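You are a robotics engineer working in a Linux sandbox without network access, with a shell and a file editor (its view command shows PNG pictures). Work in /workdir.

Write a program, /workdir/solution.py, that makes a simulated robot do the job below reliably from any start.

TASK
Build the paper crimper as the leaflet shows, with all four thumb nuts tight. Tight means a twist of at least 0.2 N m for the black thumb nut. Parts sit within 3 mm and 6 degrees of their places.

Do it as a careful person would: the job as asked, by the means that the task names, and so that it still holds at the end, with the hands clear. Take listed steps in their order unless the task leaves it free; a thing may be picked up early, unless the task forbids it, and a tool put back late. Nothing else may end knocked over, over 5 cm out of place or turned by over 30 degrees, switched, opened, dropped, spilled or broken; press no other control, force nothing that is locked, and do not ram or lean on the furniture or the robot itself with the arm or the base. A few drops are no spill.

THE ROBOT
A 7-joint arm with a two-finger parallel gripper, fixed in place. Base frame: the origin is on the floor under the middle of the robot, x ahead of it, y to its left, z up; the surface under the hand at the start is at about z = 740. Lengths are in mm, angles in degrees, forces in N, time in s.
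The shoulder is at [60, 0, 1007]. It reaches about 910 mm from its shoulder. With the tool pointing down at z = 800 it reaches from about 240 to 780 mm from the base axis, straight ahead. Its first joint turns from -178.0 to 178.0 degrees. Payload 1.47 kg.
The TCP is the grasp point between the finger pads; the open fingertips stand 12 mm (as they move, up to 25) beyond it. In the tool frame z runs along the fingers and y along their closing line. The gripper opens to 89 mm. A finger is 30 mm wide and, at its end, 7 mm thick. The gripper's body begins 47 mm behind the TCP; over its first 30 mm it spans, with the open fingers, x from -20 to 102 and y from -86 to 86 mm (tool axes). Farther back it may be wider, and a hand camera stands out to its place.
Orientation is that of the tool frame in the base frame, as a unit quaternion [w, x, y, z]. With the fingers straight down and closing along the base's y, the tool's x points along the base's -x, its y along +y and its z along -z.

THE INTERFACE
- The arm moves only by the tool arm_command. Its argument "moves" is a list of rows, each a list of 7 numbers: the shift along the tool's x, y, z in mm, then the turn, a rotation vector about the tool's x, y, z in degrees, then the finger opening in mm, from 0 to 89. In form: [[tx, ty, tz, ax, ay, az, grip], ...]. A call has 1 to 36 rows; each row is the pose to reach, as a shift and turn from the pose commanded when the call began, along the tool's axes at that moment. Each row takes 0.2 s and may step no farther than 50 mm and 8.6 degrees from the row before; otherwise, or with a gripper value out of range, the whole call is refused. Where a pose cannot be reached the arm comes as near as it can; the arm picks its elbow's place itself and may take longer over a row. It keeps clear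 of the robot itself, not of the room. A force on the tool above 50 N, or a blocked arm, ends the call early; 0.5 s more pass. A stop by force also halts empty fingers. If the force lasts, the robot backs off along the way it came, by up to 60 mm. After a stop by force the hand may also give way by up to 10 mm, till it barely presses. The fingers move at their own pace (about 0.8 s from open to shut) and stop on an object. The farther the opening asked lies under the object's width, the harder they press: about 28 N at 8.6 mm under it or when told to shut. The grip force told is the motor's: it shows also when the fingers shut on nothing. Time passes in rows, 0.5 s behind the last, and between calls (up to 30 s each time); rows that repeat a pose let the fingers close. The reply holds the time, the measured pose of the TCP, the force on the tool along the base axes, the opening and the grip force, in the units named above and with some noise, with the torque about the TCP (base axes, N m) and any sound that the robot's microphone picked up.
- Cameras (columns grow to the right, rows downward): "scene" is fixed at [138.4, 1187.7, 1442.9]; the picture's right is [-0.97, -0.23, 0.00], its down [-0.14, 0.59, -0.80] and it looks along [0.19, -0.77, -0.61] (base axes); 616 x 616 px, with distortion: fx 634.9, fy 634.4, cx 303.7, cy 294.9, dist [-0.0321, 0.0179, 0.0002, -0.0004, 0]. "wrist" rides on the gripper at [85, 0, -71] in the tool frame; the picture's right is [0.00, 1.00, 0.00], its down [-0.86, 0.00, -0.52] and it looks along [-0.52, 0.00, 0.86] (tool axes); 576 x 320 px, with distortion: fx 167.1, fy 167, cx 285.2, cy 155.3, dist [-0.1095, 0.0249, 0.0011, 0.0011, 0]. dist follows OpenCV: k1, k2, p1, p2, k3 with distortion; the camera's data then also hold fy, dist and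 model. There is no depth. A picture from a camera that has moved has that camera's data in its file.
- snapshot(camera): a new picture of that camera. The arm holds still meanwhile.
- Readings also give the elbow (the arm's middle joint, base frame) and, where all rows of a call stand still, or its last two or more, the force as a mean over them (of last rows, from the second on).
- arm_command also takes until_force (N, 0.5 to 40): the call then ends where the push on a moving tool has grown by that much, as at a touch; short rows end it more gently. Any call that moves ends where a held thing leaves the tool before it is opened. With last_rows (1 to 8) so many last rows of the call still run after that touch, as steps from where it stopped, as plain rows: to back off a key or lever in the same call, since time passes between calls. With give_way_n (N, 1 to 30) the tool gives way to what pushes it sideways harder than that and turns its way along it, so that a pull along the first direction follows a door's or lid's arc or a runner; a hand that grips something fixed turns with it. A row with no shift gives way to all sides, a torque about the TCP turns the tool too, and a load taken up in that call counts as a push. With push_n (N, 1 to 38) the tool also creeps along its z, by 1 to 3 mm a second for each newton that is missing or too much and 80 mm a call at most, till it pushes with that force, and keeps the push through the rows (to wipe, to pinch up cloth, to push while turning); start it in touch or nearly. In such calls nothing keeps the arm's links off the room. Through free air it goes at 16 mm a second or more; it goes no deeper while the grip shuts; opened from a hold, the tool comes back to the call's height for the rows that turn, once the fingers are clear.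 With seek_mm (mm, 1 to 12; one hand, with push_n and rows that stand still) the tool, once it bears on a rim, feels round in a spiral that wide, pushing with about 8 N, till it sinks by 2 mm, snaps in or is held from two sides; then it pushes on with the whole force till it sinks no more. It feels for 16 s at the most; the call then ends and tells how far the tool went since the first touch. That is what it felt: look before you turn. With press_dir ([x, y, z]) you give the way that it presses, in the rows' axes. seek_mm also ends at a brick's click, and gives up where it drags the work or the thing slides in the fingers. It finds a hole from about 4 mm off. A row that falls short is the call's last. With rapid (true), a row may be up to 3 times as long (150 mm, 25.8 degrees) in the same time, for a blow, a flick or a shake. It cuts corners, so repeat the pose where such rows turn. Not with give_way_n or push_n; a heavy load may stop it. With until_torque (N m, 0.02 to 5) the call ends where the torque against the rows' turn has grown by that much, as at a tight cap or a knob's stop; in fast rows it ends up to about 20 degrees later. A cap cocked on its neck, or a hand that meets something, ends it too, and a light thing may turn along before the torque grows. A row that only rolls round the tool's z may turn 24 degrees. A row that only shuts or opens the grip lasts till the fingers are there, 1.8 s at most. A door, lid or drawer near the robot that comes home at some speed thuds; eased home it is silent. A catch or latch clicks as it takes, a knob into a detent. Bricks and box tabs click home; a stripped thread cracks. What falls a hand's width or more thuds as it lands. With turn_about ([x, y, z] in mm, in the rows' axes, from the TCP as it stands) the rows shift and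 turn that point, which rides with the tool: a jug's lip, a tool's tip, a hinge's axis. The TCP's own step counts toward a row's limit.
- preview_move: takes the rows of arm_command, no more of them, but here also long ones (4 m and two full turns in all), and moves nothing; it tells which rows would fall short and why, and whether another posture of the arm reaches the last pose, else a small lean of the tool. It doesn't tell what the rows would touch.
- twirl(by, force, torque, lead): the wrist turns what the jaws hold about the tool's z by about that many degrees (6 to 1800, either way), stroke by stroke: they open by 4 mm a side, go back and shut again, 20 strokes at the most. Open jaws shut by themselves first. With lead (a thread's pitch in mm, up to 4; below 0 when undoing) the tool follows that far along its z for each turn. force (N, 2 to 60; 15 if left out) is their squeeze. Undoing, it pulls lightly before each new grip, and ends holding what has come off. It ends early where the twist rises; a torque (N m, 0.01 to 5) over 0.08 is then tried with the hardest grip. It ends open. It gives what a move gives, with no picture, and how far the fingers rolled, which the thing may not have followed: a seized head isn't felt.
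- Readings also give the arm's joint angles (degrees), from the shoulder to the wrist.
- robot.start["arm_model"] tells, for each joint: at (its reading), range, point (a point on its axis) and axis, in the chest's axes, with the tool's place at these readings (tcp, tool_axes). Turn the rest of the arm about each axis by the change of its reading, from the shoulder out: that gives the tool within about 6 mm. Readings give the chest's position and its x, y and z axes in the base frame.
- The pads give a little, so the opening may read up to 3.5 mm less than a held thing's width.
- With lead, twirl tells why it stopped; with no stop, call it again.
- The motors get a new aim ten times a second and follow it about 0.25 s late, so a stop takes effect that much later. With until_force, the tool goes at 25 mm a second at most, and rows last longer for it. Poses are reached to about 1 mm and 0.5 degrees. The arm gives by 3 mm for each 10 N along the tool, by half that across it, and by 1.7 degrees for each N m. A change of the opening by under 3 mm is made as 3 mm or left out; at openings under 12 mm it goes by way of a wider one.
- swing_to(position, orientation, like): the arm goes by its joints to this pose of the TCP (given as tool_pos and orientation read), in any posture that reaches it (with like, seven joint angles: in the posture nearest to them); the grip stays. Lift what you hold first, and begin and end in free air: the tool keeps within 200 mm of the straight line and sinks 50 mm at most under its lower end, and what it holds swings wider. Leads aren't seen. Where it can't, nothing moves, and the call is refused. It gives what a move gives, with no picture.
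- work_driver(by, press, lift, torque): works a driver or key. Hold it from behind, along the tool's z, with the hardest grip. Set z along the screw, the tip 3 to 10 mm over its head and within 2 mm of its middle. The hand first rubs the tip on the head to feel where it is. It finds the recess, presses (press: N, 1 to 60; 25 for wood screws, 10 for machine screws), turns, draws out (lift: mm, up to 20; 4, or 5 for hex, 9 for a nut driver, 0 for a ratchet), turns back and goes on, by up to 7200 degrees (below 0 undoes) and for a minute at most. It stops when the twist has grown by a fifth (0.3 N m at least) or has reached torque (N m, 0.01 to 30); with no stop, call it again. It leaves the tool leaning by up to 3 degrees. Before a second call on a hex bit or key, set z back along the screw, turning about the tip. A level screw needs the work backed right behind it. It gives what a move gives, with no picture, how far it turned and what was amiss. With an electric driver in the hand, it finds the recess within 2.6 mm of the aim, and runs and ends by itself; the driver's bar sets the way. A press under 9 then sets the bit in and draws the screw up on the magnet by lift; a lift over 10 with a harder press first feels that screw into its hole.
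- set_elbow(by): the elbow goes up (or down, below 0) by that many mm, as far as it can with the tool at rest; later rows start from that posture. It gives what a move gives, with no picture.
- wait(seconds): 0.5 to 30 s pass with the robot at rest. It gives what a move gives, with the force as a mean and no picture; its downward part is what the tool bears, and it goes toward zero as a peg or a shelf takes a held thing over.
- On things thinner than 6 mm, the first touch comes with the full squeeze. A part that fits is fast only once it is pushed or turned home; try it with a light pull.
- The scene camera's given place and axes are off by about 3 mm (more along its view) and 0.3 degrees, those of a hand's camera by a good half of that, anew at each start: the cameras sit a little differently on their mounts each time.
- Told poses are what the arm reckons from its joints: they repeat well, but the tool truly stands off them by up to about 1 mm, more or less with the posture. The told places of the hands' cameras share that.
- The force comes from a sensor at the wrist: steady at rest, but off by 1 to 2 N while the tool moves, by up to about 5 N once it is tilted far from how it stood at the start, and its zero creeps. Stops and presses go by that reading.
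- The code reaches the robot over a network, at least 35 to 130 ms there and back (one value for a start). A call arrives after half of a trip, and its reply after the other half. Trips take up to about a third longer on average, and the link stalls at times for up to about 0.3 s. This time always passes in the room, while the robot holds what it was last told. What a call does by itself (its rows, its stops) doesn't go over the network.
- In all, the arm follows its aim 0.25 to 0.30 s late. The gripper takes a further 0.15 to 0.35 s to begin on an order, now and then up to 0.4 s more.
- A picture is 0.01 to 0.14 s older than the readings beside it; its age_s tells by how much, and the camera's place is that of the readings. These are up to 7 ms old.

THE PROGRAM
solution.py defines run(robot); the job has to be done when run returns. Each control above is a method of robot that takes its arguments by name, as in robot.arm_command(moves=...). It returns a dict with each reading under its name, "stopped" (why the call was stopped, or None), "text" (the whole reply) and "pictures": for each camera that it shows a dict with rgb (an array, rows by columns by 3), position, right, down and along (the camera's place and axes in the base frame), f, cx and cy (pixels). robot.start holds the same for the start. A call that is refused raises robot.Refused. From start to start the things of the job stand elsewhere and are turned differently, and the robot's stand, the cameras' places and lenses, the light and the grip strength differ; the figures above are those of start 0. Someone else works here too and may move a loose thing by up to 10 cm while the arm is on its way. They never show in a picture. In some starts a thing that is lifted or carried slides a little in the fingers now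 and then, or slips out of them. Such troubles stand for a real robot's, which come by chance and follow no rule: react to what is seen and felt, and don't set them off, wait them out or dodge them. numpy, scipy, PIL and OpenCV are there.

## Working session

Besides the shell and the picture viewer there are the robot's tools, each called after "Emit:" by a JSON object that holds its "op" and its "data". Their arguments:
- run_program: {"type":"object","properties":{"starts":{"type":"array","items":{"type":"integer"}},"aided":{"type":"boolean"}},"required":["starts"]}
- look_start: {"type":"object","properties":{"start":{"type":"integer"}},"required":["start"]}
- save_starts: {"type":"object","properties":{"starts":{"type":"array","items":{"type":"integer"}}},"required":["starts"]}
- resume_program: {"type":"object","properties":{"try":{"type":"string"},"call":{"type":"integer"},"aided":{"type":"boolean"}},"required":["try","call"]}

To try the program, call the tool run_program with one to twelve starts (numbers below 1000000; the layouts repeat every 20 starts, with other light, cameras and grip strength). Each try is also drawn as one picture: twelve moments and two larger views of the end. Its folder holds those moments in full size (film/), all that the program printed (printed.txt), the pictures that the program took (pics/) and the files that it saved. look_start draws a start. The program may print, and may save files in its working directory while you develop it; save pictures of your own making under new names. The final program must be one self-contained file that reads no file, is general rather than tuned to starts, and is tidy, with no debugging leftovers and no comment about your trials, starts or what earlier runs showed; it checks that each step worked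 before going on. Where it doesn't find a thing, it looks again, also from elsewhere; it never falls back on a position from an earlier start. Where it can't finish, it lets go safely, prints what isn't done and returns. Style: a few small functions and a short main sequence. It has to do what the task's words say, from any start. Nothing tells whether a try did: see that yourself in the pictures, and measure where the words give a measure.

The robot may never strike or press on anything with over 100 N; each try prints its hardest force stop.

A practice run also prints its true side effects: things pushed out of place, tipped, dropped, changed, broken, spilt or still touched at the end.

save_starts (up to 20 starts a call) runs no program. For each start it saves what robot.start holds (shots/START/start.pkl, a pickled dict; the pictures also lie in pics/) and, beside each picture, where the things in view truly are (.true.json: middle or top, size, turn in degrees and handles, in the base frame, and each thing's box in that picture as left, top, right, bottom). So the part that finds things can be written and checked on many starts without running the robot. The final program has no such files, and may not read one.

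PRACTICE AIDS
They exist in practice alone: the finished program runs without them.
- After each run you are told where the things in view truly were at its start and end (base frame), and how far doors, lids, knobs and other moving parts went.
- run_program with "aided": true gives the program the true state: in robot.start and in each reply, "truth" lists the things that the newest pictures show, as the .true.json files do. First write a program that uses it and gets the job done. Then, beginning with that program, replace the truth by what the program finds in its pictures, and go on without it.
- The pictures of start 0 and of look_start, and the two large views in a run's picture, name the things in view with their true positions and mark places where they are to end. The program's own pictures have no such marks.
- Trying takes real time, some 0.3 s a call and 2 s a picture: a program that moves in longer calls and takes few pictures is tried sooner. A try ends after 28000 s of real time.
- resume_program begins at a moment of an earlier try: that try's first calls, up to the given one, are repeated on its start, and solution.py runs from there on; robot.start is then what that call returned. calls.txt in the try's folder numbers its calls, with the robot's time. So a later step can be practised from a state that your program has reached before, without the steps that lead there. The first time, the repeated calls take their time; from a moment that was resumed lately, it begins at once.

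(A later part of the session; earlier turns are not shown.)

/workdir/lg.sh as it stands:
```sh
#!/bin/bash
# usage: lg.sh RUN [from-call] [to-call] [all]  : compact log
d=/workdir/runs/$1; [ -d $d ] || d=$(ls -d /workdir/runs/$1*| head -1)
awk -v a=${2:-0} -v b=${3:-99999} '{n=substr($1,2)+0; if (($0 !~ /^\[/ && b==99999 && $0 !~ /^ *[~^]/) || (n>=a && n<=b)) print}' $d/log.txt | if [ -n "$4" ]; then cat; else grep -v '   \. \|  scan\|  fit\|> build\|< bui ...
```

```bash
cd /workdir && python3 sm.py 017 | cut -c1-1500; cat pic.py
```

```text
017_start22 394 calls 690s real 819 bias [-0.7 0.6] SURVEY | 43:blab c7 | 75:blab MISS@84 aside30 | 120:knor OFF@138[0.7, -0.1, 2.1, -0.1, 0.0, 0.3] | 138:whib c9 | 175:whib MISS@178 SURVEY SURVEY SURVEY MISS@261 SURVEY SURVEY SURVEY SURVEY SURVEY 
<run_path>.Trouble: the white side block could not be built in

017_start27 234 calls 431s real 536 bias [-0.5 0.1] SURVEY | 40:blab | 58:blab | 76:knor | 94:whib | 113:whib <123 LOST None> !124:stopped in row 1: the held thing left the tool; the commanded pose is now the measured one! SURVEY MISS@155 SURVEY MISS@184 SURVEY SURVEY MISS@234 MISS@234 MISS@234 
<run_path>.Trouble: the white side block could not be built in

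017_start28 300 calls 526s real 670 bias [-1.5 0.1] SURVEY | 43:blab | 62:blab | 80:knor | 98:whib | 117:whib <131 base moved 0.73 [ 1.3 0.1 0. -0. -0. -0.7]> c6 OFF@151[-0.7, 0.1, 2.4, -0.0, -0.2, 0.2] | 151:plar MISS@155 SURVEY MISS@185 SURVEY MISS@215 SURVEY MISS@243 SURVEY MISS@273 SURVEY 
<run_path>.Trouble: the plain roller could not be built in

017_start33 186 calls 370s real 480 bias [-0.7 -0. ] SURVEY | 43:blab | 62:blab | 81:knor !92:heard: thud stopped in row 7: the held thing left the tool; the commanded pose is now the measured one! <92 LOST stopped in row 7: the held thing left the tool; the commanded pose is now the measured one> SURVEY MISS@130 MISS@138 MISS@146 MISS@154 MISS@162 MISS@170 MISS@178 MISS@186 
<run_path>.Trouble: the knob roller could not be built in

017_start34 860 calls 1319s real 2498 bias [-0.2 7.8] SURVEY | 41:blab | 59:blab aside10 | 94:knor TRACK@107 0.58 0.68 [-1.5 0.1 -0.2 0. -0.2 0. ] 2.3 aside18 | 132:whib c4 | 158:whib | 177:plar !189:out of reach, approached as far as the arm can: row 1 (row 1: the arm is stretched; short by 5.0 mm and 0.0 de! !191:out of reach, approached as far as the arm can: row 2 (row 2: the arm is stretched; short by 5.0 mm and 0.0 de! c12 SEAT@216 True 1.9 0 OFF@219[0.0, -0.1, -22.0, -0.1, -0.0, -0.0] | 219:teab c24 SEAT@280 False 60.8 0 aside0 c24 SEAT@349 False 60.3 0 aside0 c24 SEAT@418 False 60.2 0 aside0 c24 SEAT@487 False 60.3 0 aside0 c24 SEAT@556 False 60.4 0 aside0 TRACK@577 0.39 0.81 [-0.7 0.1 4.1 0. -0.7 -0.1] 2.5 aside0 c24 SEAT@645 False 60.1 0 aside0 c24 SEAT@714 False 60.6 0 aside0 c24 SEAT@783 False 60.2 0 aside0 c24 SEAT@852 False 60.2 0 aside0 
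<run_path>.Trouble: the teal side block could not be built in

017_start39 332 calls 580s real 688 bias [-0.5 0.1] SURVEY | 43:blab | 63:blab | 81:knor | 99:whib c3 | 123:whib TRACK@132 0.75 0.8 [ 1.5 0.2 0.1 -0. -0.8 -0. ] 1.6 aside30 | 160:plar | 180:teab | 198:teab !209:stopped in row 5: the held thing left the tool; the commanded pose is now the measured one! <209 LOST stopped in row 5: the held thing left the tool; the commanded pose is now the measured one> MISS@215 SURVEY MISS@244 SURVEY MISS@273 SURVEY MISS@303 SURVEY MISS@332 
<run_path>.Trouble: the teal side block could not be built in

"""pic.py RUN call [call...] : tiles the wrist pictures taken at these calls, with fits drawn"""
import sys, glob, json, pickle, numpy as np, cv2
from PIL import Image
src=''.join(open(f).read() for f in sorted(glob.glob('/workdir/src/[a-g]_*.py'))); exec(src)
def rundir(r): return sorted(glob.glob(f'/workdir/runs/{r}*'),key=len)[0]
def picture(r, call):
    d=rundir(r); calls=[l.split() for l in open(d+'/calls.txt') if l[0].isdigit()]
    k=sum(1 for c in calls if c[-1]=='snapshot' and int(c[0])<=call)
    f=sorted((g for g in glob.glob(d+'/pics/*.png') if '/000_' not in g), key=lambda g:int(g.split('/')[-1].split('_')[0]))[k-1]; j=json.load(open(f[:-4]+'.json'))
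    j['rgb']=np.array(Image.open(f).convert('RGB')); return j
def fits(r): return pickle.load(open(rundir(r)+'/fits.pkl','rb'))
def shape_of(name): return next(k.shape for k in KINDS+[BASE] if k.name==name)
if __name__=='__main__':
    r=sys.argv[1]; args=sys.argv[2:]; S=2 if len(args)<=2 else 1; crop=[28,30,628,330]; draw=True
    if args[0]=='raw': draw=False; args=args[1:]
    if ',' in args[0]: crop=[int(v) for v in args[0].split(',')]; args=args[1:]; S=crop[4]
    tiles=[]
    for c in map(int,args):
        p=picture(r,c); im=cv2.resize(View(p,np.eye(4)).rgb.clip(0,255).astype(np.uint8),None,fx=S,fy=S,interpolation=cv2.INTER_CUBIC)
        for f in fits(r) if draw else []:
            if f['n']==c and f['name']!='?':
                v=View(p,f['camera']); sh=shape_of(f['name']); pts,_=sh.outline(apply(inv(f['T']),v.eye))
                for u in v.project(apply(f['T'],pts)): cv2.circle(im,tuple(np.round((u+.5)*S-.5).astype(int).clip(-999,9999).tolist()),0,(255,0,0),-1)
        if crop: im=im[crop[1]*S:crop[3]*S,crop[0]*S:crop[2]*S].copy()
        cv2.putText(im,str(c),(3,14),0,.5,(255,0,255),1); tiles.append(im)
    n=max(1,min(len(tiles),1250//tiles[0].shape[1]))
    while len(tiles)%n: tiles.append(0*tiles[0])
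    Image.fromarray(np.vstack([np.hstack(tiles[i:i+n]) for i in range(0,len(tiles),n)])).save('/workdir/view/p.png')
```

```bash
cd /workdir && ls runs/017_start22 runs/017_start22/film; W=200 ./lg.sh 017_start22 175 180 all | head -40; W=200 ./lg.sh 017_start22 0 43 all | grep scan; W=200 ./lg.sh 017_start22 180 270 all | grep 'scan\|pick'
```

```text
runs/017_start22:
calls.txt
film
film.png
fits.pkl
log.txt
pics
printed.txt
solution.py

runs/017_start22/film:
00_0s.png
01_19s.png
02_56s.png
03_85s.png
04_124s.png
05_157s.png
06_227s.png
07_282s.png
08_397s.png
09_493s.png
10_651s.png
11_690s.png
[175 304s] fit white loc (529.1,291.5,781.4 y44.8 t0.0) [ 0.6 0. 1.1 -0. 0. -0. ] q=0.95
[175 304s] P seated 0.95 [ 0.6 0. 1.1 -0. 0. -0. ]
[175 304s] < insert True
[175 304s] < build None
[175 304s] > build white [0 68 40.00]
[175 304s] > pick white(486.6,129.5,740.3 y45.0 t0.0)
[176 306s] . arm_c 6 [486.4, 129.7, 916.0] F [-0.4, -0.1, 0.2] g 33.6 0.0 j [33, -1, -16, 127, 0, 54, -28] 
[177 307s] . arm_c 2 [487.3, 129.9, 881.7] F [0.1, 0.0, 0.5] g 33.6 0.1 j [33, 2, -16, 129, 1, 49, -28] 
[178 307s] fit crimper bridge loc (414.5,193.7,740.3 y45.2 t0.0) [ 0.9 -0.2 -0. -0. -0. -0.1] q=0.73
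[178 307s] fit plain roller loc (437.0,188.6,765.3 y45.0 t0.0) [ 2.1 5.9 -0. -0. 0. 0.6] q=0.44
[178 307s] fit white loc (388.4,239.2,740.3 y47.9 t0.0) [ 4.6 -0.4 -0. -0. -0. 2.9] q=0.28
[178 307s] fit teal loc (302.5,285.0,740.3 y110.6 t0.0) [ 1.1 2.6 -0. 0. 0. 2.9] q=0.89
[178 307s] fit teal loc (586.2,89.5,740.3 y104.5 t0.0) [-3.3 0.1 -0. -0. -0. -3.2] q=0.94
[178 307s] fit black thumb nut loc (653.6,-30.2,740.3 y0.0 t0.0) [ 0.7 -2.5 -0. 0. 0. 0. ] q=0.99
[178 307s] fit yellow buffer loc (327.2,169.4,740.3 y0.1 t0.0) [-1.9 -1.2 -0. -0. 0. 0.1] q=0.96
[178 307s] fit yellow buffer loc (527.9,1.3,740.3 y-0.1 t0.0) [ 0.8 -1.2 -0. -0. 0. -0.1] q=0.95
[178 307s] scan cridge(414,194) teaock(302,285) teaock(586,89) yelfer(327,169) yelfer(528,1) 2.7s
[178 307s] < pick None
[178 307s] > survey 2
[179 313s] . arm_c 11 [735.4, -20.3, 981.1] F [0.0, 0.1, 0.7] g 33.6 0.1 j [6, 51, -20, 41, 16, 90, -52] 
[180 314s] . swing 0 [735.3, -20.6, 980.9] F [-0.2, -0.2, 0.6] g 33.6 0.1 j [0, 49, -4, 42, 3, 89, -48] 
[19 28s] scan cridge(415,195) knoler(697,201) feeock(736,-70) teaock(586,90) blaock(384,73) blanut(750,70) blanut(654,-29) yelfer(325,171) yelfer(527,2) 4.4s
[22 33s] scan teaock(301,286) blaock(838,103) yelfer(326,171) 3.5s
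[25 38s] scan cridge(414,194) knoler(696,201) feeock(298,412) teaock(303,285) teaock(586,90) blaock(164,487) blanut(197,386) yelfer(341,487) yelfer(192,329) yelfer(326,169) 8.1s
[28 44s] scan plaler(344,558) blanut(446,573) 7.8s
[32 52s] scan plaler(344,556) feeock(292,401) whiock(118,684) teaock(302,285) blaock(164,486) blanut(197,385) yelfer(341,486) yelfer(194,327) 6.9s
[36 58s] scan blanut(446,571) 5.2s
[40 66s] scan whiock(118,684) blaock(164,486) blaock(31,806) 3.8s
[43 72s] scan blaock(78,859) 6.3s
[182 315s] scan feeock(738,-81) 2.4s
[185 320s] scan 2.5s
[188 326s] scan 4.1s
[191 331s] scan 3.5s
[195 338s] scan feeock(708,-18) 5.5s
[199 346s] scan 2.0s
[203 352s] scan plaler(344,556) 3.3s
[206 358s] scan 3.8s
[210 368s] scan 2.6s
[213 373s] scan 2.1s
[216 378s] scan 2.3s
[219 382s] scan 2.2s
[223 388s] scan 2.4s
[226 394s] scan 1.3s
[229 398s] scan 2.2s
[232 403s] scan plaler(178,939) 4.1s
[236 414s] scan 3.2s
[239 420s] scan 3.3s
[242 425s] scan 4.3s
[245 431s] scan 3.2s
[249 438s] scan plaler(344,556) feeock(298,410) 3.3s
[252 444s] scan 2.8s
[255 450s] scan 2.0s
[258 455s] scan plaler(143,917) whiock(351,266) 2.8s
[258 455s] > pick white(351.4,265.9,740.3 y45.0 t0.0)
[261 462s] scan cridge(415,193) feeock(298,410) teaock(302,284) yelfer(195,328) 2.6s
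[261 462s] < pick None
[265 471s] scan 2.5s
[268 476s] scan blanut(1151,78) 2.1s
```

```bash
cd /workdir && W=220 ./lg.sh 017_start27 113 156 all | grep -v '\. arm_c.*j \[[^]]*\] *$' | head -40; W=220 ./lg.sh 017_start27 113 125 all | grep 'arm_c'
```

```text
[113 208s] fit white loc (459.1,432.3,780.7 y45.1 t0.1) [ 0.2 -0.4 0.4 0.1 0.1 0. ] q=0.95
[113 208s] P seated 0.95 [ 0.2 -0.4 0.4 0.1 0.1 0. ]
[113 208s] < insert True
[113 208s] < build None
[113 208s] > build white [0 68 40.00]
[113 208s] > pick white(160.9,430.5,740.3 y30.4 t0.0)
[116 212s] fit crimper bridge loc (269.6,364.6,740.3 y37.9 t0.0) [ 0.1 1.2 -0. -0. -0. -1.7] q=0.84
[116 212s] fit plain roller loc (257.6,391.1,765.3 y37.8 t0.0) [ 2.8 1.5 -0. -0. 0. -1.1] q=0.37
[116 212s] fit feed block loc (45.3,612.6,740.3 y165.1 t0.0) [ 3.2 -0.7 -0. -0. 0. -0.2] q=0.89
[116 212s] fit white loc (160.6,430.5,740.3 y30.0 t0.0) [-0.3 0.2 0. -0. 0. 0. ] q=0.85
[116 212s] fit white loc (300.6,326.3,740.3 y40.5 t0.0) [-3.2 -0.2 -0. 0. -0. 3. ] q=0.22
[116 212s] fit teal loc (137.9,527.4,740.3 y73.5 t0.0) [-0.1 1.3 -0. 0. 0. -3.5] q=0.97
[116 212s] fit black thumb nut loc (116.6,656.9,740.3 y0.1 t0.0) [-1.4 2.7 -0. -0. -0. 0.1] q=1.00
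[116 212s] fit yellow buffer loc (77.6,706.0,740.3 y-0.1 t0.0) [-0.3 1.5 -0. 0. -0. -0.1] q=1.00
[116 212s] scan cridge(270,365) whiock(161,431) teaock(138,527) 4.7s
[118 216s] fit white loc (160.7,430.5,740.3 y30.3 t0.0) [ 0.1 -0. -0. 0. -0. 0.3] q=0.83
[122 221s] fit white ref (160.9,430.4,740.5 y30.1 t0.3) [ 0.2 0.1 -0. -0. 0.2 0.1] q=0.69
[122 221s] fit white loc (161.1,430.5,740.7 y30.1 t0.3) [ 0.3 0.1 -0.2 -0. 0.3 0.1] q=0.72
[122 221s] P track 0.69 0.72 [ 0.2 0.1 -0. -0. 0.2 0.1] 0.2
[123 223s] < pick white(0.0,0.1,47.5 y0.1 t0.2) w22 l0 True
[123 223s] P LOST None
[124 224s] . arm_c 6 [161.0, 430.3, 838.7] F [-0.1, 0.1, -0.3] g 11.7 0.0 j [68, 6, 9, 133, -2, 41, 48] stopped in row 1: the held thing left the tool; the commanded pose is now the measured one
[125 224s] fit crimper bridge loc (269.9,364.6,740.3 y37.9 t0.0) [-0.3 0.7 0. -0. -0. -1.7] q=0.79
[125 224s] fit plain roller loc (260.4,390.0,765.3 y38.0 t0.0) [ 2.6 -5.6 -0. 0. -0. -0.9] q=0.32
[125 224s] fit feed block loc (44.9,613.7,740.3 y165.2 t0.0) [ 4.1 -1.1 0. -0. 0. -0.1] q=0.76
[125 224s] fit teal loc (137.6,528.0,740.3 y73.2 t0.0) [-0.1 2. -0. 0. 0. -3.7] q=0.98
[125 224s] fit black thumb nut loc (116.2,658.2,740.3 y0.0 t0.0) [-2.1 3.4 -0. -0. 0. 0. ] q=1.00
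[125 224s] scan cridge(270,365) feeock(45,614) teaock(138,528) blanut(116,658) 2.1s
[126 224s] > survey 2
[128 232s] . swing 0 [686.7, 120.2, 980.2] F [-0.2, -0.1, -0.1] g 11.7 0.1 j [13, 35, -3, 66, 2, 79, -35] 
[130 233s] fit plain roller loc (319.4,336.7,765.3 y39.1 t0.0) [ 0.4 0.3 -0. -0. 0. 0.2] q=0.27
[130 233s] fit feed block loc (542.3,179.8,740.3 y107.1 t0.0) [ 0.9 2.2 -0. -0. -0. -3.1] q=0.83
[130 233s] fit white loc (342.5,301.4,740.3 y37.5 t0.0) [-0.1 -0.1 -0. -0. -0. -0. ] q=0.29
[130 233s] fit black thumb nut loc (439.7,156.4,740.3 y-0.0 t0.0) [-3. -1.3 -0. 0. -0. -0. ] q=0.96
[130 233s] fit black thumb nut loc (433.3,251.6,740.3 y-0.0 t0.0) [-3.4 -0. -0. -0. -0. -0. ] q=1.00
[130 233s] fit yellow buffer loc (640.2,95.6,740.3 y-0.0 t0.0) [-2.6 -2.2 0. -0. 0. -0. ] q=1.00
[130 233s] fit yellow buffer loc (600.0,264.3,740.3 y-0.0 t0.0) [-0.9 0.4 -0. 0. 0. -0. ] q=0.93
[130 233s] scan whiock(343,302) yelfer(640,96) 1.6s
[133 237s] fit crimper bridge loc (269.1,363.8,740.3 y38.1 t0.0) [ 1.9 -1.7 -0. -0. 0. -1.6] q=0.77
[133 237s] fit plain roller loc (310.6,337.9,765.3 y37.7 t0.0) [ 1.1 5.7 0. 0. -0. -1.2] q=0.40
[114 211s] . arm_c 9 [161.6, 430.7, 917.2] F [0.4, -0.1, 0.5] g 33.5 0.0 j [65, -2, 12, 128, 0, 54, 46] 
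[115 212s] . arm_c 2 [161.1, 430.9, 881.4] F [-0.2, -0.2, -0.1] g 33.5 0.1 j [65, 1, 12, 130, 0, 48, 47] 
[117 216s] . arm_c 6 [160.4, 431.2, 817.5] F [0.0, 0.0, 0.1] g 33.5 0.1 j [65, 9, 12, 134, -3, 38, 49] 
[119 218s] . arm_c 2 [160.5, 430.9, 812.0] F [0.2, -0.2, 0.0] g 33.5 0.0 j [65, 10, 12, 134, -3, 37, 49] 
[120 220s] . arm_c 7 [160.8, 430.7, 788.0] F [-0.1, -0.2, 0.1] g 33.5 0.0 j [68, 13, 8, 134, -4, 33, 49] 
[121 221s] . arm_c 2 [160.8, 430.6, 787.8] F [0.0, -0.3, 0.2] g 21.8 27.8 j [68, 13, 8, 134, -4, 33, 49] 
[123 223s] . arm_c 5 [161.0, 430.7, 823.7] F [0.0, -0.5, -0.2] g 21.8 0.3 j [68, 8, 9, 134, -2, 38, 48] 
[124 224s] . arm_c 6 [161.0, 430.3, 838.7] F [-0.1, 0.1, -0.3] g 11.7 0.0 j [68, 6, 9, 133, -2, 41, 48] stopped in row 1: the held thing left the tool; the commanded pose is now the measured one
```

View /workdir/runs/017_start27/film.png

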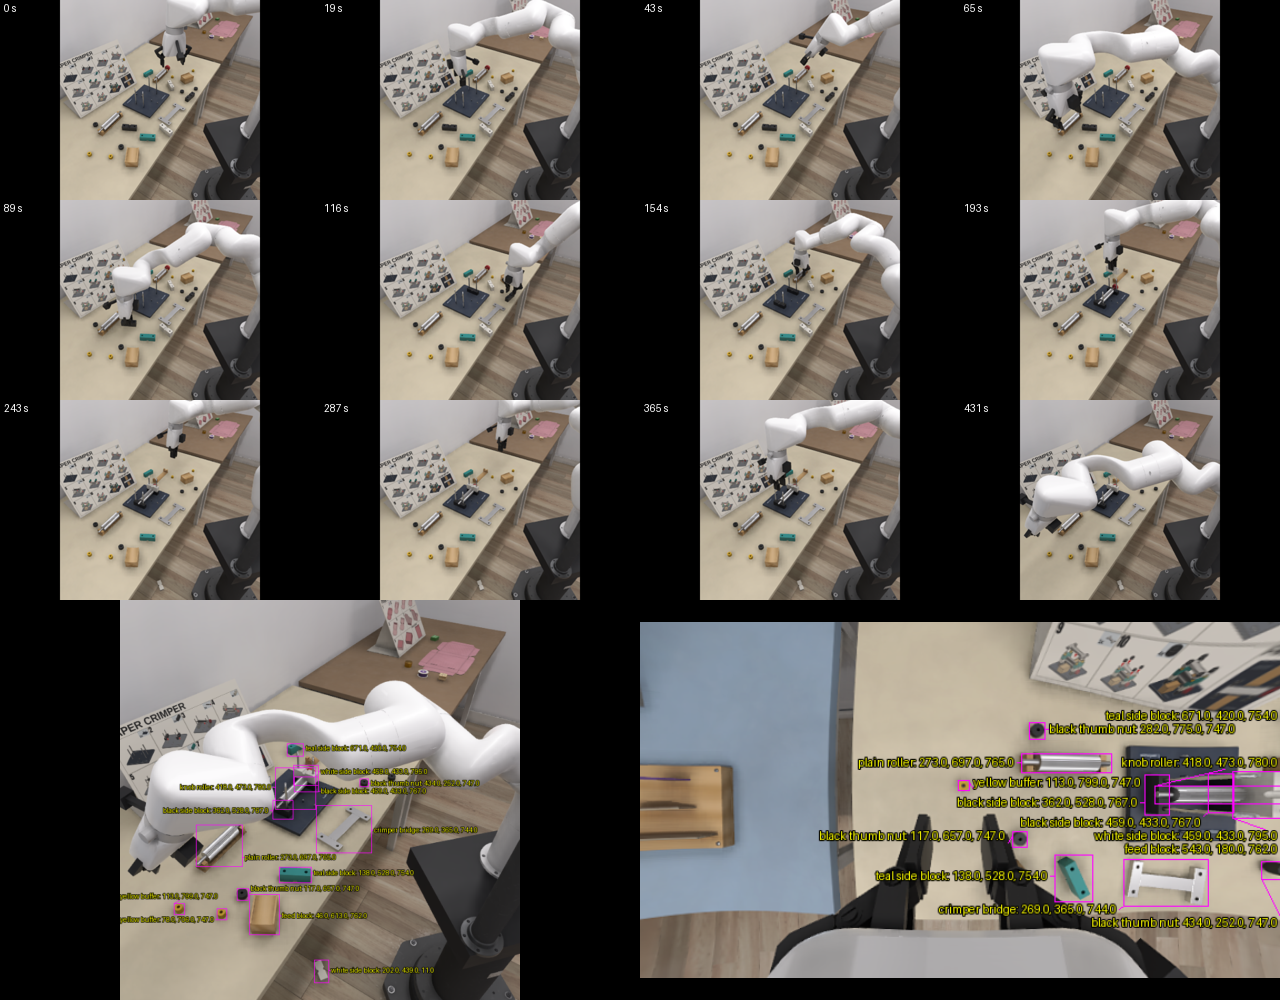

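```bash
cd /workdir && python3 pic.py 017_start27 raw 116 122 125 133; grep -n "scene" runs/017_start27/calls.txt | head; ls runs/017_start27/pics | grep scene
```

```text
000_scene.json
000_scene.png
001_scene.json
001_scene.png
154_scene.json
154_scene.png
```

View /workdir/view/p.png

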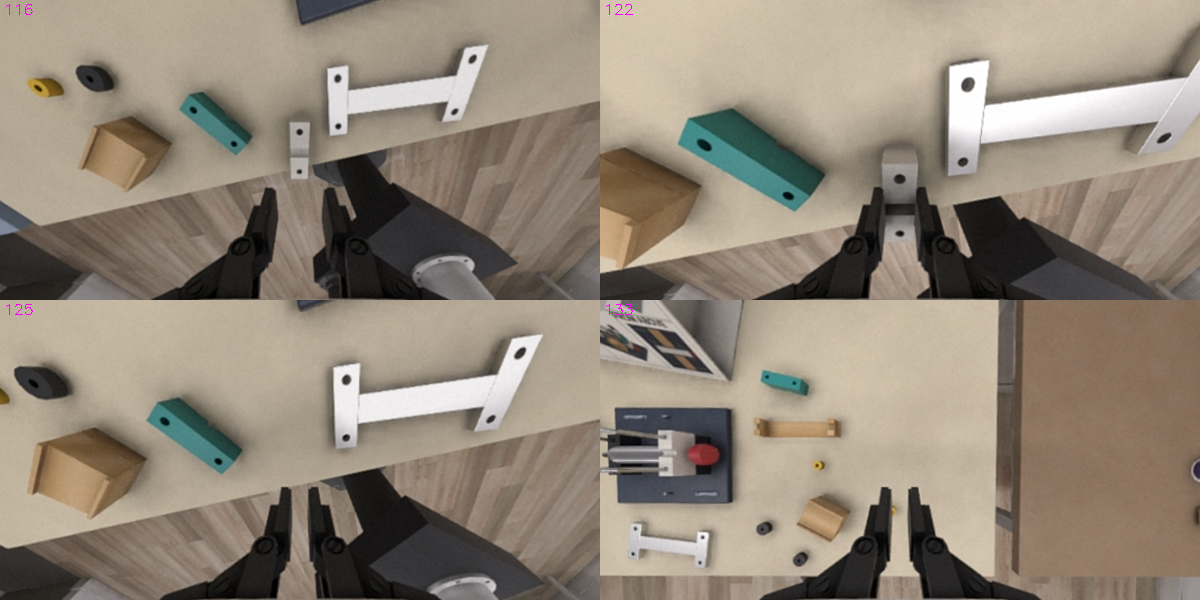

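```bash
cd /workdir && W=250 ./lg.sh 017_start33 81 94 all | grep -v '  fit\| fit [a-j]\| fit [l-z]'; W=250 ./lg.sh 017_start39 200 212 all | grep -v ' fit [a-s]\| fit [u-z]'; python3 pic.py 017_start33 raw 86 90 94 130
```

```text
[81 145s] P seated 0.64 [ 0. 0.2 -0.8 -0. 0. -0. ]
[81 145s] < insert True
[81 145s] < build None
[81 145s] > build knob roller [0 0 40.00]
[81 145s] > pick knob roller(801.1,94.6,765.3 y42.9 t0.0)
[82 149s] . arm_c 15 [797.1, 91.1, 931.4] F [-0.4, 1.1, -0.4] g 41.6 0.1 j [4, 50, 1, 54, 12, 63, 47] 
[83 150s] . arm_c 1 [797.0, 91.2, 930.9] F [-0.3, 0.8, -0.5] g 41.6 0.0 j [4, 50, 1, 54, 12, 62, 46] 
[84 150s] fit knob roller loc (803.8,93.8,765.3 y45.0 t0.0) [ 0.8 -0.6 -0. 0. -0. 1. ] q=0.75
[84 150s] fit knob roller loc (803.8,93.8,765.3 y45.0 t0.0) [-6.3 -2.1 -0. 0. -0. 1. ] q=0.74
[84 150s] scan knoler(804,94) teaock(721,60) blanut(607,-10) yelfer(854,109) 4.1s
[85 157s] . arm_c 10 [800.1, 90.2, 811.1] F [-0.5, 0.7, -0.2] g 41.6 0.1 j [3, 57, 2, 61, 14, 49, 41] 
[86 157s] fit knob roller loc (802.5,94.7,765.3 y45.0 t0.0) [-0.2 1.6 -0. 0. -0. 0. ] q=0.63
[87 158s] . arm_c 2 [799.4, 91.0, 805.1] F [-0.6, 0.8, -0.1] g 41.6 0.0 j [3, 58, 2, 61, 13, 49, 41] 
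[88 160s] . arm_c 6 [798.9, 90.6, 781.5] F [-0.4, 0.4, -0.3] g 41.6 0.2 j [3, 60, 2, 61, 14, 47, 40] 
[89 161s] . arm_c 2 [798.9, 90.6, 781.5] F [-0.5, 0.7, -0.3] g 29.7 26.7 j [3, 60, 2, 61, 14, 47, 40] 
[90 161s] fit knob roller ref (802.2,95.0,765.3 y45.2 t0.1) [-0.5 0.1 -0.1 0. -0.1 -0.1] q=0.63
[90 161s] fit knob roller loc (801.4,95.7,765.6 y45.1 t0.2) [-1.5 0.2 -0.3 0. 0.2 -0.1] q=0.70
[90 161s] P track 0.63 0.7 [-0.5 0.1 -0.1 0. -0.1 -0.1] 0.8
[91 164s] . arm_c 5 [798.4, 90.9, 816.3] F [-0.5, 0.6, -3.0] g 29.7 26.8 j [3, 56, 2, 61, 13, 50, 41] 
[91 164s] < pick knob roller(-5.1,-0.9,16.2 y-90.1 t18.0) w30 l18 True
[91 164s] > insert knob roller(-5.1,-0.9,16.2 y-90.1 t18.0) w30 l18 True [0 0 40.00]
[92 166s] . arm_c 12 [756.4, 119.2, 923.5] F [-0.5, 0.9, -0.2] g 19.5 0.1 j [6, 39, 1, 73, 13, 54, 45] heard: thud stopped in row 7: the held thing left the tool; the commanded pose is now the measured one
[92 166s] < insert False
[92 166s] P LOST stopped in row 7: the held thing left the tool; the commanded pose is now the measured one
[93 167s] . arm_c 2 [756.6, 119.0, 980.3] F [-0.4, 1.0, -0.7] g 19.5 0.0 j [6, 38, 1, 66, 12, 62, 47] 
[94 167s] scan plaler(806,106) whiock(777,271) 4.3s
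[200 368s] . swing 0 [549.1, 147.3, 916.5] F [0.7, -0.7, -0.7] g 33.5 0.0 j [12, 11, 5, 112, -1, 57, -69] 
[201 370s] . arm_c 3 [548.6, 146.7, 876.1] F [0.5, -0.7, -0.5] g 33.5 0.1 j [12, 14, 5, 115, -2, 51, -68] 
[202 370s] fit teal loc (548.6,146.9,740.3 y86.5 t0.0) [-0.9 -0.1 -0. -0. -0. 1.9] q=0.98
[202 370s] scan teaock(549,147) blanut(715,208) blanut(442,79) 0.6s
[203 372s] . arm_c 6 [549.0, 147.2, 814.3] F [0.5, -0.6, -0.6] g 33.5 0.1 j [12, 20, 5, 118, -3, 42, -68] 
[204 372s] fit teal loc (548.7,146.7,740.3 y86.6 t0.0) [-0.2 -0.1 -0. -0. -0. 0.1] q=0.98
[205 374s] . arm_c 2 [549.1, 147.2, 808.5] F [0.5, -0.6, -0.5] g 33.5 0.0 j [12, 21, 5, 118, -3, 41, -68] 
[206 376s] . arm_c 7 [548.9, 146.5, 784.2] F [0.5, -0.7, -0.4] g 33.5 0.2 j [12, 23, 5, 119, -3, 38, -68] 
[207 377s] . arm_c 2 [548.7, 146.5, 783.9] F [0.6, -0.8, -0.6] g 22.1 27.3 j [12, 24, 5, 119, -3, 38, -68] 
[208 377s] fit teal ref (548.4,146.4,740.2 y86.6 t0.3) [-0.7 0.2 0. -0. -0.3 0. ] q=0.98
[208 377s] fit teal loc (548.3,146.3,740.1 y86.6 t0.3) [-0.8 0.2 0.2 -0. -0.3 0.1] q=0.98
[208 377s] P track 0.98 0.98 [-0.7 0.2 0. -0. -0.3 0. ] 0.9
[209 379s] . arm_c 5 [548.5, 146.7, 819.2] F [0.6, -0.8, -0.3] g 11.7 0.0 j [11, 19, 6, 118, -2, 42, -68] stopped in row 5: the held thing left the tool; the commanded pose is now the measured one
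[209 379s] < pick teal(0.5,0.2,43.6 y0.0 t0.4) w22 l0 True
[209 379s] P LOST stopped in row 5: the held thing left the tool; the commanded pose is now the measured one
[210 381s] . arm_c 6 [548.2, 145.9, 980.0] F [0.7, -0.8, -0.6] g 11.7 0.1 j [10, 7, 7, 106, -1, 67, -70] 
[211 381s] fit teal loc (520.6,151.0,740.3 y91.3 t0.0) [ 0.2 2.4 0. -0. 0. -1.1] q=0.45
[211 381s] scan feeock(502,267) teaock(523,151) 1.1s
[212 381s] > pick teal(523.0,150.9,740.3 y92.3 t0.0)
```

View /workdir/view/p.png

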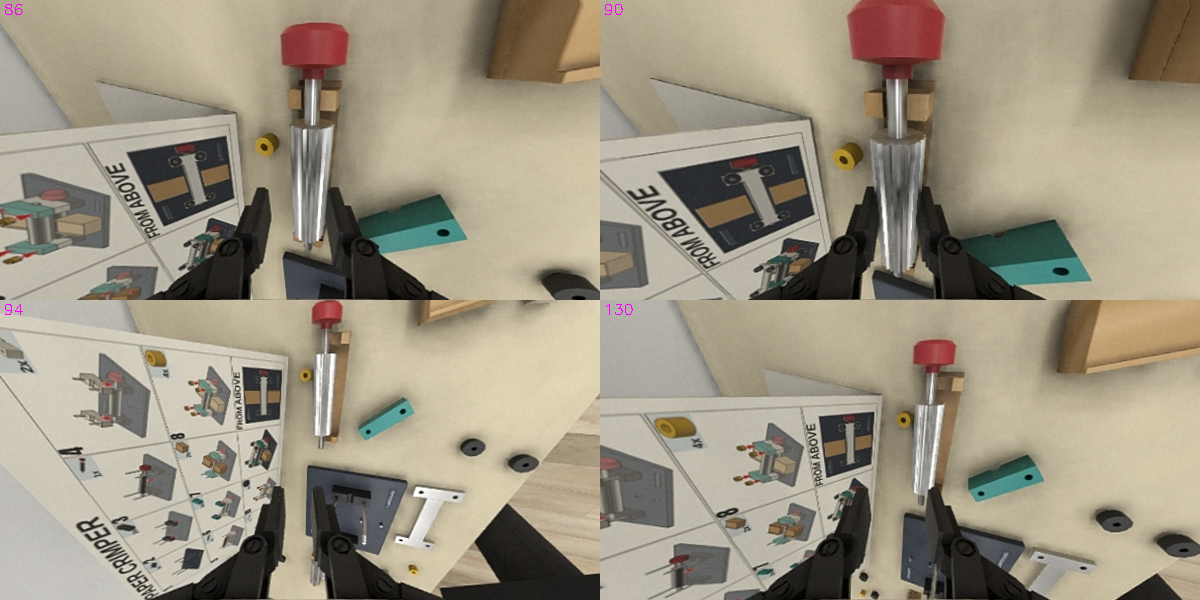

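```bash
cd /workdir && W=200 ./lg.sh 017_start28 151 186 all | grep 'plain\|scan\|pick'; python3 pic.py 017_start28 155 185
```

```text
[151 261s] > build plain roller [0 0 71.00]
[151 261s] > pick plain roller(587.1,500.1,765.3 y-0.1 t0.0)
[155 267s] scan yelfer(643,414) 0.6s
[155 267s] < pick None
[159 274s] fit plain roller loc (365.1,228.5,765.3 y170.5 t0.0) [ 7.5 -12.2 0. -0. -0. -1.7] q=0.33
[159 274s] scan yelfer(409,-223) 1.5s
[162 278s] fit plain roller loc (367.2,228.6,765.3 y170.3 t0.0) [-1.6 -8.2 0. -0. -0. -2. ] q=0.38
[162 278s] scan 4.4s
[165 284s] fit plain roller loc (371.7,242.1,765.3 y170.3 t0.0) [-1. -4.7 -0. -0. 0. -1.9] q=0.36
[165 284s] scan 2.5s
[168 289s] fit plain roller loc (586.2,499.3,765.3 y-0.4 t0.0) [ 0.6 1. -0. -0. 0. -0.4] q=0.51
[168 289s] scan plaler(586,499) 2.2s
[172 295s] fit plain roller loc (586.7,499.8,765.3 y-0.1 t0.0) [ 0.6 -1.2 -0. 0. 0. -0.1] q=0.79
[172 295s] fit plain roller loc (366.6,295.8,765.3 y170.1 t0.0) [ 9.5 0.5 -0. -0. 0. -2.1] q=0.39
[172 295s] scan plaler(587,500) 4.9s
[175 301s] fit plain roller loc (587.2,500.1,765.3 y0.1 t0.0) [ 0.7 0.4 0. 0. -0. 0.1] q=0.69
[175 301s] scan blanut(706,61) 3.2s
[178 308s] fit plain roller loc (586.5,499.7,765.3 y0.4 t0.0) [ 1. 0.4 0. -0. -0. 0.4] q=0.69
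[178 308s] fit plain roller loc (375.2,303.6,765.3 y169.8 t0.0) [-0.9 9.6 0. -0. 0. -2.4] q=0.40
[178 308s] scan plaler(587,500) blanut(603,898) 3.1s
[181 314s] fit plain roller loc (586.7,500.3,765.3 y-0.0 t0.0) [-0.4 0.3 0. -0. 0. -0. ] q=0.56
[181 314s] scan 3.3s
[181 314s] > pick plain roller(586.5,499.7,765.3 y0.4 t0.0)
[185 323s] scan 0.9s
[185 323s] < pick None
```

View /workdir/view/p.png

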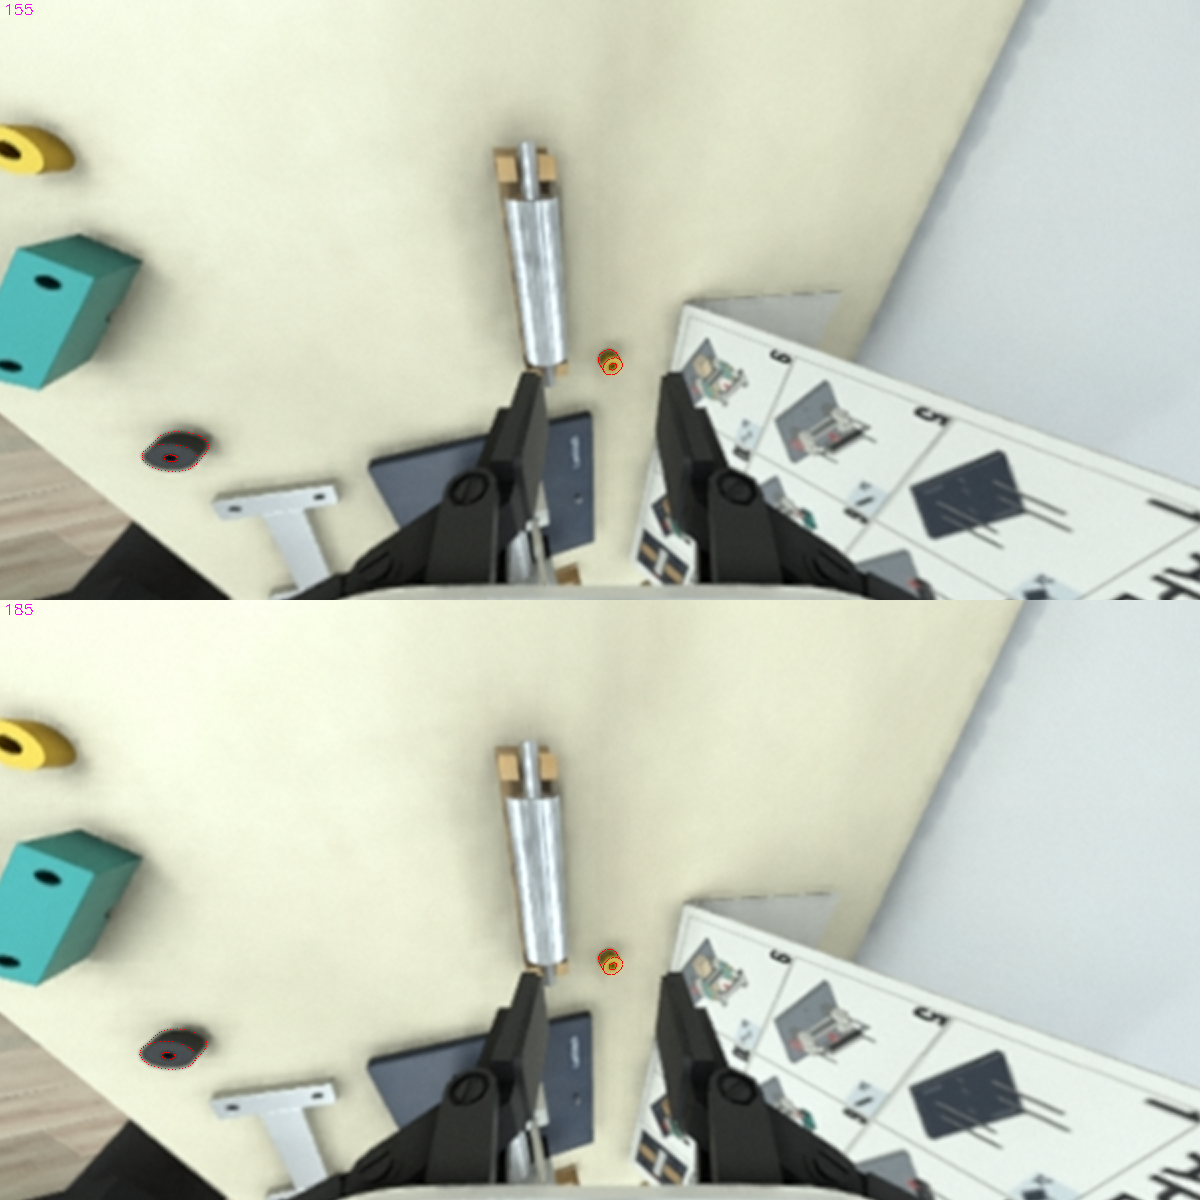

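```bash
cd /workdir && W=190 ./lg.sh 017_start34 177 219 all | grep -v ' fit [c-o]\| fit [q-z]\| fit bl' | sed 's/ j \[[^]]*\]//' | head -75
```

```text
[177 325s] P seated 0.94 [-0.1 -0.2 0.7 -0. -0. -0.3]
[177 325s] < insert True
[177 325s] < build None
[177 325s] > build plain roller [0 0 71.00]
[177 325s] > pick plain roller(416.6,624.6,765.3 y44.9 t0.0)
[178 329s] . arm_c 15 [413.6, 621.2, 916.3] F [0.0, 0.0, 0.1] g 41.6 0.0 
[179 330s] . arm_c 1 [412.9, 620.9, 909.1] F [0.0, 0.1, 0.0] g 41.6 0.0 
[180 330s] fit plain roller loc (416.2,625.1,765.3 y45.0 t0.0) [ 1.2 0.8 -0. 0. 0. 0.6] q=0.72
[180 330s] scan plaler(416,625) blanut(299,602) yelfer(319,708) 1.4s
[181 334s] . arm_c 9 [412.1, 621.3, 810.8] F [-0.2, 0.1, 0.0] g 41.6 0.1 
[182 334s] fit plain roller loc (415.7,625.0,765.3 y44.9 t0.0) [-0.4 0.3 0. -0. 0. -0.1] q=0.68
[183 335s] . arm_c 2 [412.1, 621.2, 804.6] F [-0.1, 0.0, 0.1] g 41.6 0.0 
[184 337s] . arm_c 6 [412.1, 621.6, 781.5] F [0.0, -0.1, 0.0] g 41.6 0.0 
[185 338s] . arm_c 2 [412.1, 621.5, 781.6] F [0.1, -0.2, 0.3] g 29.7 26.6 
[186 338s] fit plain roller ref (415.8,625.3,765.7 y44.8 t0.2) [ 0.2 0.3 -0. 0. -0.2 0.1] q=0.67
[186 338s] fit plain roller loc (415.8,625.3,765.8 y44.8 t0.1) [ 0.2 0.3 -0.1 0. -0.2 0.1] q=0.67
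[186 338s] P track 0.67 0.67 [ 0.2 0.3 -0. 0. -0.2 0.1] 0.5
[187 340s] . arm_c 5 [411.7, 621.7, 815.7] F [-0.1, -0.1, -2.4] g 29.7 26.4 
[187 340s] < pick plain roller(-5.6,-0.2,16.1 y90.1 t18.0) w30 l18 True
[187 340s] > insert plain roller(-5.6,-0.2,16.1 y90.1 t18.0) w30 l18 True [0 0 71.00]
[188 347s] . arm_c 28 [528.3, 390.0, 923.2] F [-0.1, 0.1, -2.4] g 29.7 26.3 
[189 348s] . arm_c 2 [539.4, 398.5, 917.4] F [0.0, 0.0, -2.7] g 29.7 26.4 out of reach, approached as far as the arm can: row 1 (row 1: the arm is stretched; 
[190 348s] fit plain roller ref (536.0,394.9,902.1 y-134.8 t0.4) [-0.1 -0. -0. -0. 0.2 0. ] q=0.57
[190 348s] fit plain roller loc (535.0,395.3,898.9 y-135.0 t0.2) [-1. -0.6 3.1 0. -0.2 0.1] q=0.60
[190 348s] P track 0.57 0.6 [-0.1 -0. -0. -0. 0.2 0. ] 0.2
[190 348s] fit base loc (552.3,408.9,740.3 y45.1 t0.0) [-0. 0.8 0. -0. 0. 0.1] q=0.95
[191 350s] . arm_c 9 [539.7, 398.8, 915.9] F [-0.1, 0.0, -2.4] g 29.7 26.4 out of reach, approached as far as the arm can: row 2 (row 2: the arm is stretched;
[192 352s] . arm_c 30 [540.0, 399.6, 887.8] F [0.3, 0.4, -2.0] g 29.7 26.1 stopped in row 9: touch; 
[192 352s] P caught 62.4
[193 354s] . arm_c 2 [540.1, 398.2, 890.4] F [0.0, -0.1, -2.2] g 29.7 26.0 
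[194 355s] . arm_c 25 [540.4, 398.7, 887.8] F [0.1, 0.2, -1.9] g 29.7 26.1 stopped in row 4: touch; 
[194 355s] P caught 62.4
[195 356s] . arm_c 2 [538.8, 399.2, 890.9] F [-0.1, -0.1, -2.1] g 29.7 25.9 
[196 357s] . arm_c 25 [539.4, 400.1, 887.5] F [0.8, 0.5, -1.9] g 29.7 26.1 stopped in row 4: touch; 
[196 357s] P caught 62.1
[197 359s] . arm_c 2 [539.4, 398.2, 890.2] F [0.0, 0.0, -2.4] g 29.7 26.1 
[198 360s] . arm_c 25 [539.9, 398.0, 888.2] F [0.6, 0.9, -1.5] g 29.7 26.4 stopped in row 4: touch; 
[198 360s] P caught 62.8
[199 361s] . arm_c 2 [540.3, 398.9, 889.4] F [0.0, 0.0, -2.4] g 29.7 25.6 
[200 362s] . arm_c 25 [541.3, 399.3, 886.2] F [0.9, 0.7, -2.3] g 29.7 26.4 stopped in row 4: touch; 
[200 362s] P caught 60.8
[201 364s] . arm_c 2 [540.1, 397.5, 890.6] F [-0.1, 0.0, -2.5] g 29.7 25.7 
[202 365s] . arm_c 25 [541.2, 398.1, 887.2] F [0.2, 0.4, -2.1] g 29.7 26.1 stopped in row 4: touch; 
[202 365s] P caught 61.8
[203 366s] . arm_c 2 [538.6, 399.5, 890.3] F [0.1, -0.1, -2.3] g 29.7 26.3 
[204 367s] . arm_c 25 [539.3, 399.8, 887.4] F [0.1, 0.5, -2.0] g 29.7 25.6 stopped in row 4: touch; 
[204 367s] P caught 62.0
[205 369s] . arm_c 2 [540.1, 397.2, 890.6] F [0.0, -0.3, -2.5] g 29.7 25.8 
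[206 370s] . arm_c 25 [540.9, 397.6, 887.7] F [0.8, 0.8, -1.2] g 29.7 25.8 stopped in row 4: touch; 
[206 370s] P caught 62.3
[207 371s] . arm_c 2 [538.8, 400.6, 890.2] F [-0.3, -0.1, -2.8] g 29.7 26.2 
[208 372s] . arm_c 25 [540.2, 400.6, 886.4] F [-0.1, -0.1, -2.4] g 29.7 25.8 stopped in row 4: touch; 
[208 372s] P caught 61.0
[209 374s] . arm_c 2 [538.3, 398.4, 890.4] F [-0.1, 0.1, -2.4] g 29.7 26.5 
[210 375s] . arm_c 25 [538.6, 398.7, 888.4] F [-0.2, -0.2, -2.3] g 29.7 26.2 stopped in row 4: touch; 
[210 375s] P caught 63.0
[211 376s] . arm_c 2 [541.3, 398.6, 889.1] F [-0.1, 0.0, -2.5] g 29.7 26.0 
[212 378s] . arm_c 24 [541.9, 399.0, 877.5] F [0.1, 0.4, -2.2] g 29.7 25.8 stopped in row 5: touch; 
[212 378s] P caught 52.1
[213 379s] . arm_c 2 [541.9, 399.3, 880.1] F [1.5, 2.4, -3.0] g 29.7 26.0 
[214 380s] . arm_c 22 [542.4, 398.8, 867.5] F [0.1, 0.0, -2.3] g 29.7 25.6 stopped in row 6: touch; 
[214 380s] P caught 42.1
[215 382s] . arm_c 2 [542.5, 398.6, 870.1] F [1.8, 2.2, -3.1] g 29.7 25.7 
[216 386s] . arm_c 20 [543.3, 398.1, 829.3] F [1.2, 0.8, -2.3] g 29.7 26.1 stopped in row 20: touch; 
[216 386s] P seat True 1.9 0
[216 386s] P bias [-0.2 7.8]
[217 388s] . arm_c 2 [542.2, 397.3, 829.3] F [-0.2, 0.0, 0.0] g 38.9 0.1 
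[218 390s] . arm_c 7 [542.9, 398.0, 906.9] F [-0.1, 0.0, -0.4] g 38.9 0.2 
[219 390s] fit plain roller loc (552.8,408.4,789.3 y-135.0 t0.1) [ 0. -0.1 -22. -0.1 -0. -0. ] q=0.89
[219 390s] P seated 0.89 [ 0. -0.1 -22. -0.1 -0. -0. ]
[219 390s] < insert True
[219 390s] < build None
[219 390s] > build teal [0 -68 71.00]
[219 390s] > pick teal(728.2,219.9,740.3 y105.4 t0.0)
```

```bash
cd /workdir && python3 pic.py 017_start22 19 22 25 28 188 191; W=200 ./lg.sh 017_start22 0 19 | head -5; W=200 ./lg.sh 017_start22 138 150 all | grep 'white'; cat t_loc.py | head -30
```

```text
[0 0s] > find_base 
[2 0s] < find_base (477.8,345.5,740.3 y44.0 t0.0)
[2 0s] > calibrate (477.8,345.5,740.3 y44.0 t0.0)
[16 22s] < calibrate (480.8,339.3,740.3 y44.8 t0.0)
[16 22s] > survey 
[138 242s] > build white [0 -68 40.00]
[138 242s] > pick white(117.9,684.2,740.3 y44.7 t0.0)
[142 249s] fit white loc (117.2,683.7,740.3 y44.4 t0.0) [-1.1 0.6 -0. 0. 0. -0.6] q=0.76
[144 252s] fit white loc (117.1,683.3,740.3 y44.6 t0.0) [-0.4 -0.2 0. 0. 0. 0.2] q=0.83
[148 257s] fit white ref (116.9,683.3,740.5 y44.3 t0.4) [ 0.2 0.4 -0. 0. -0.4 0.1] q=0.73
[148 257s] fit white loc (116.9,683.3,740.6 y44.3 t0.4) [ 0.2 0.4 -0.1 0. -0.4 0.1] q=0.73
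[149 259s] < pick white(-0.1,0.4,46.8 y0.1 t0.5) w22 l0 True
[149 259s] > insert white(-0.1,0.4,46.8 y0.1 t0.5) w22 l0 True [0 -68 40.00]
import sys, time
from pic import *
r=sys.argv[1]
for f in fits(r):
    if f['n'] not in map(int,sys.argv[2:]) or f['name']=='base': continue
    v=View(picture(r,f['n']),f['camera'],[(hand(round(f['gap']),1.2,camera=False),f['tool'])]); t=time.time()
    held=f['frame'] is not None
    q,T=locate(v,shape_of(f['name']),f['T0'],(6,.4,4,.2,8,.3) if held else (5,5,.01,.01,.01,4),f['frame'])
    F=f['frame'] if held else f['T0']
    print(f['n'],f['name'],held,'old',round(f['q'],2),'new',round(q,2),twist(inv(F)@T@inv(f['T'])@F).round(2),T[:3,3].round(1),round(time.time()-t,1))
```

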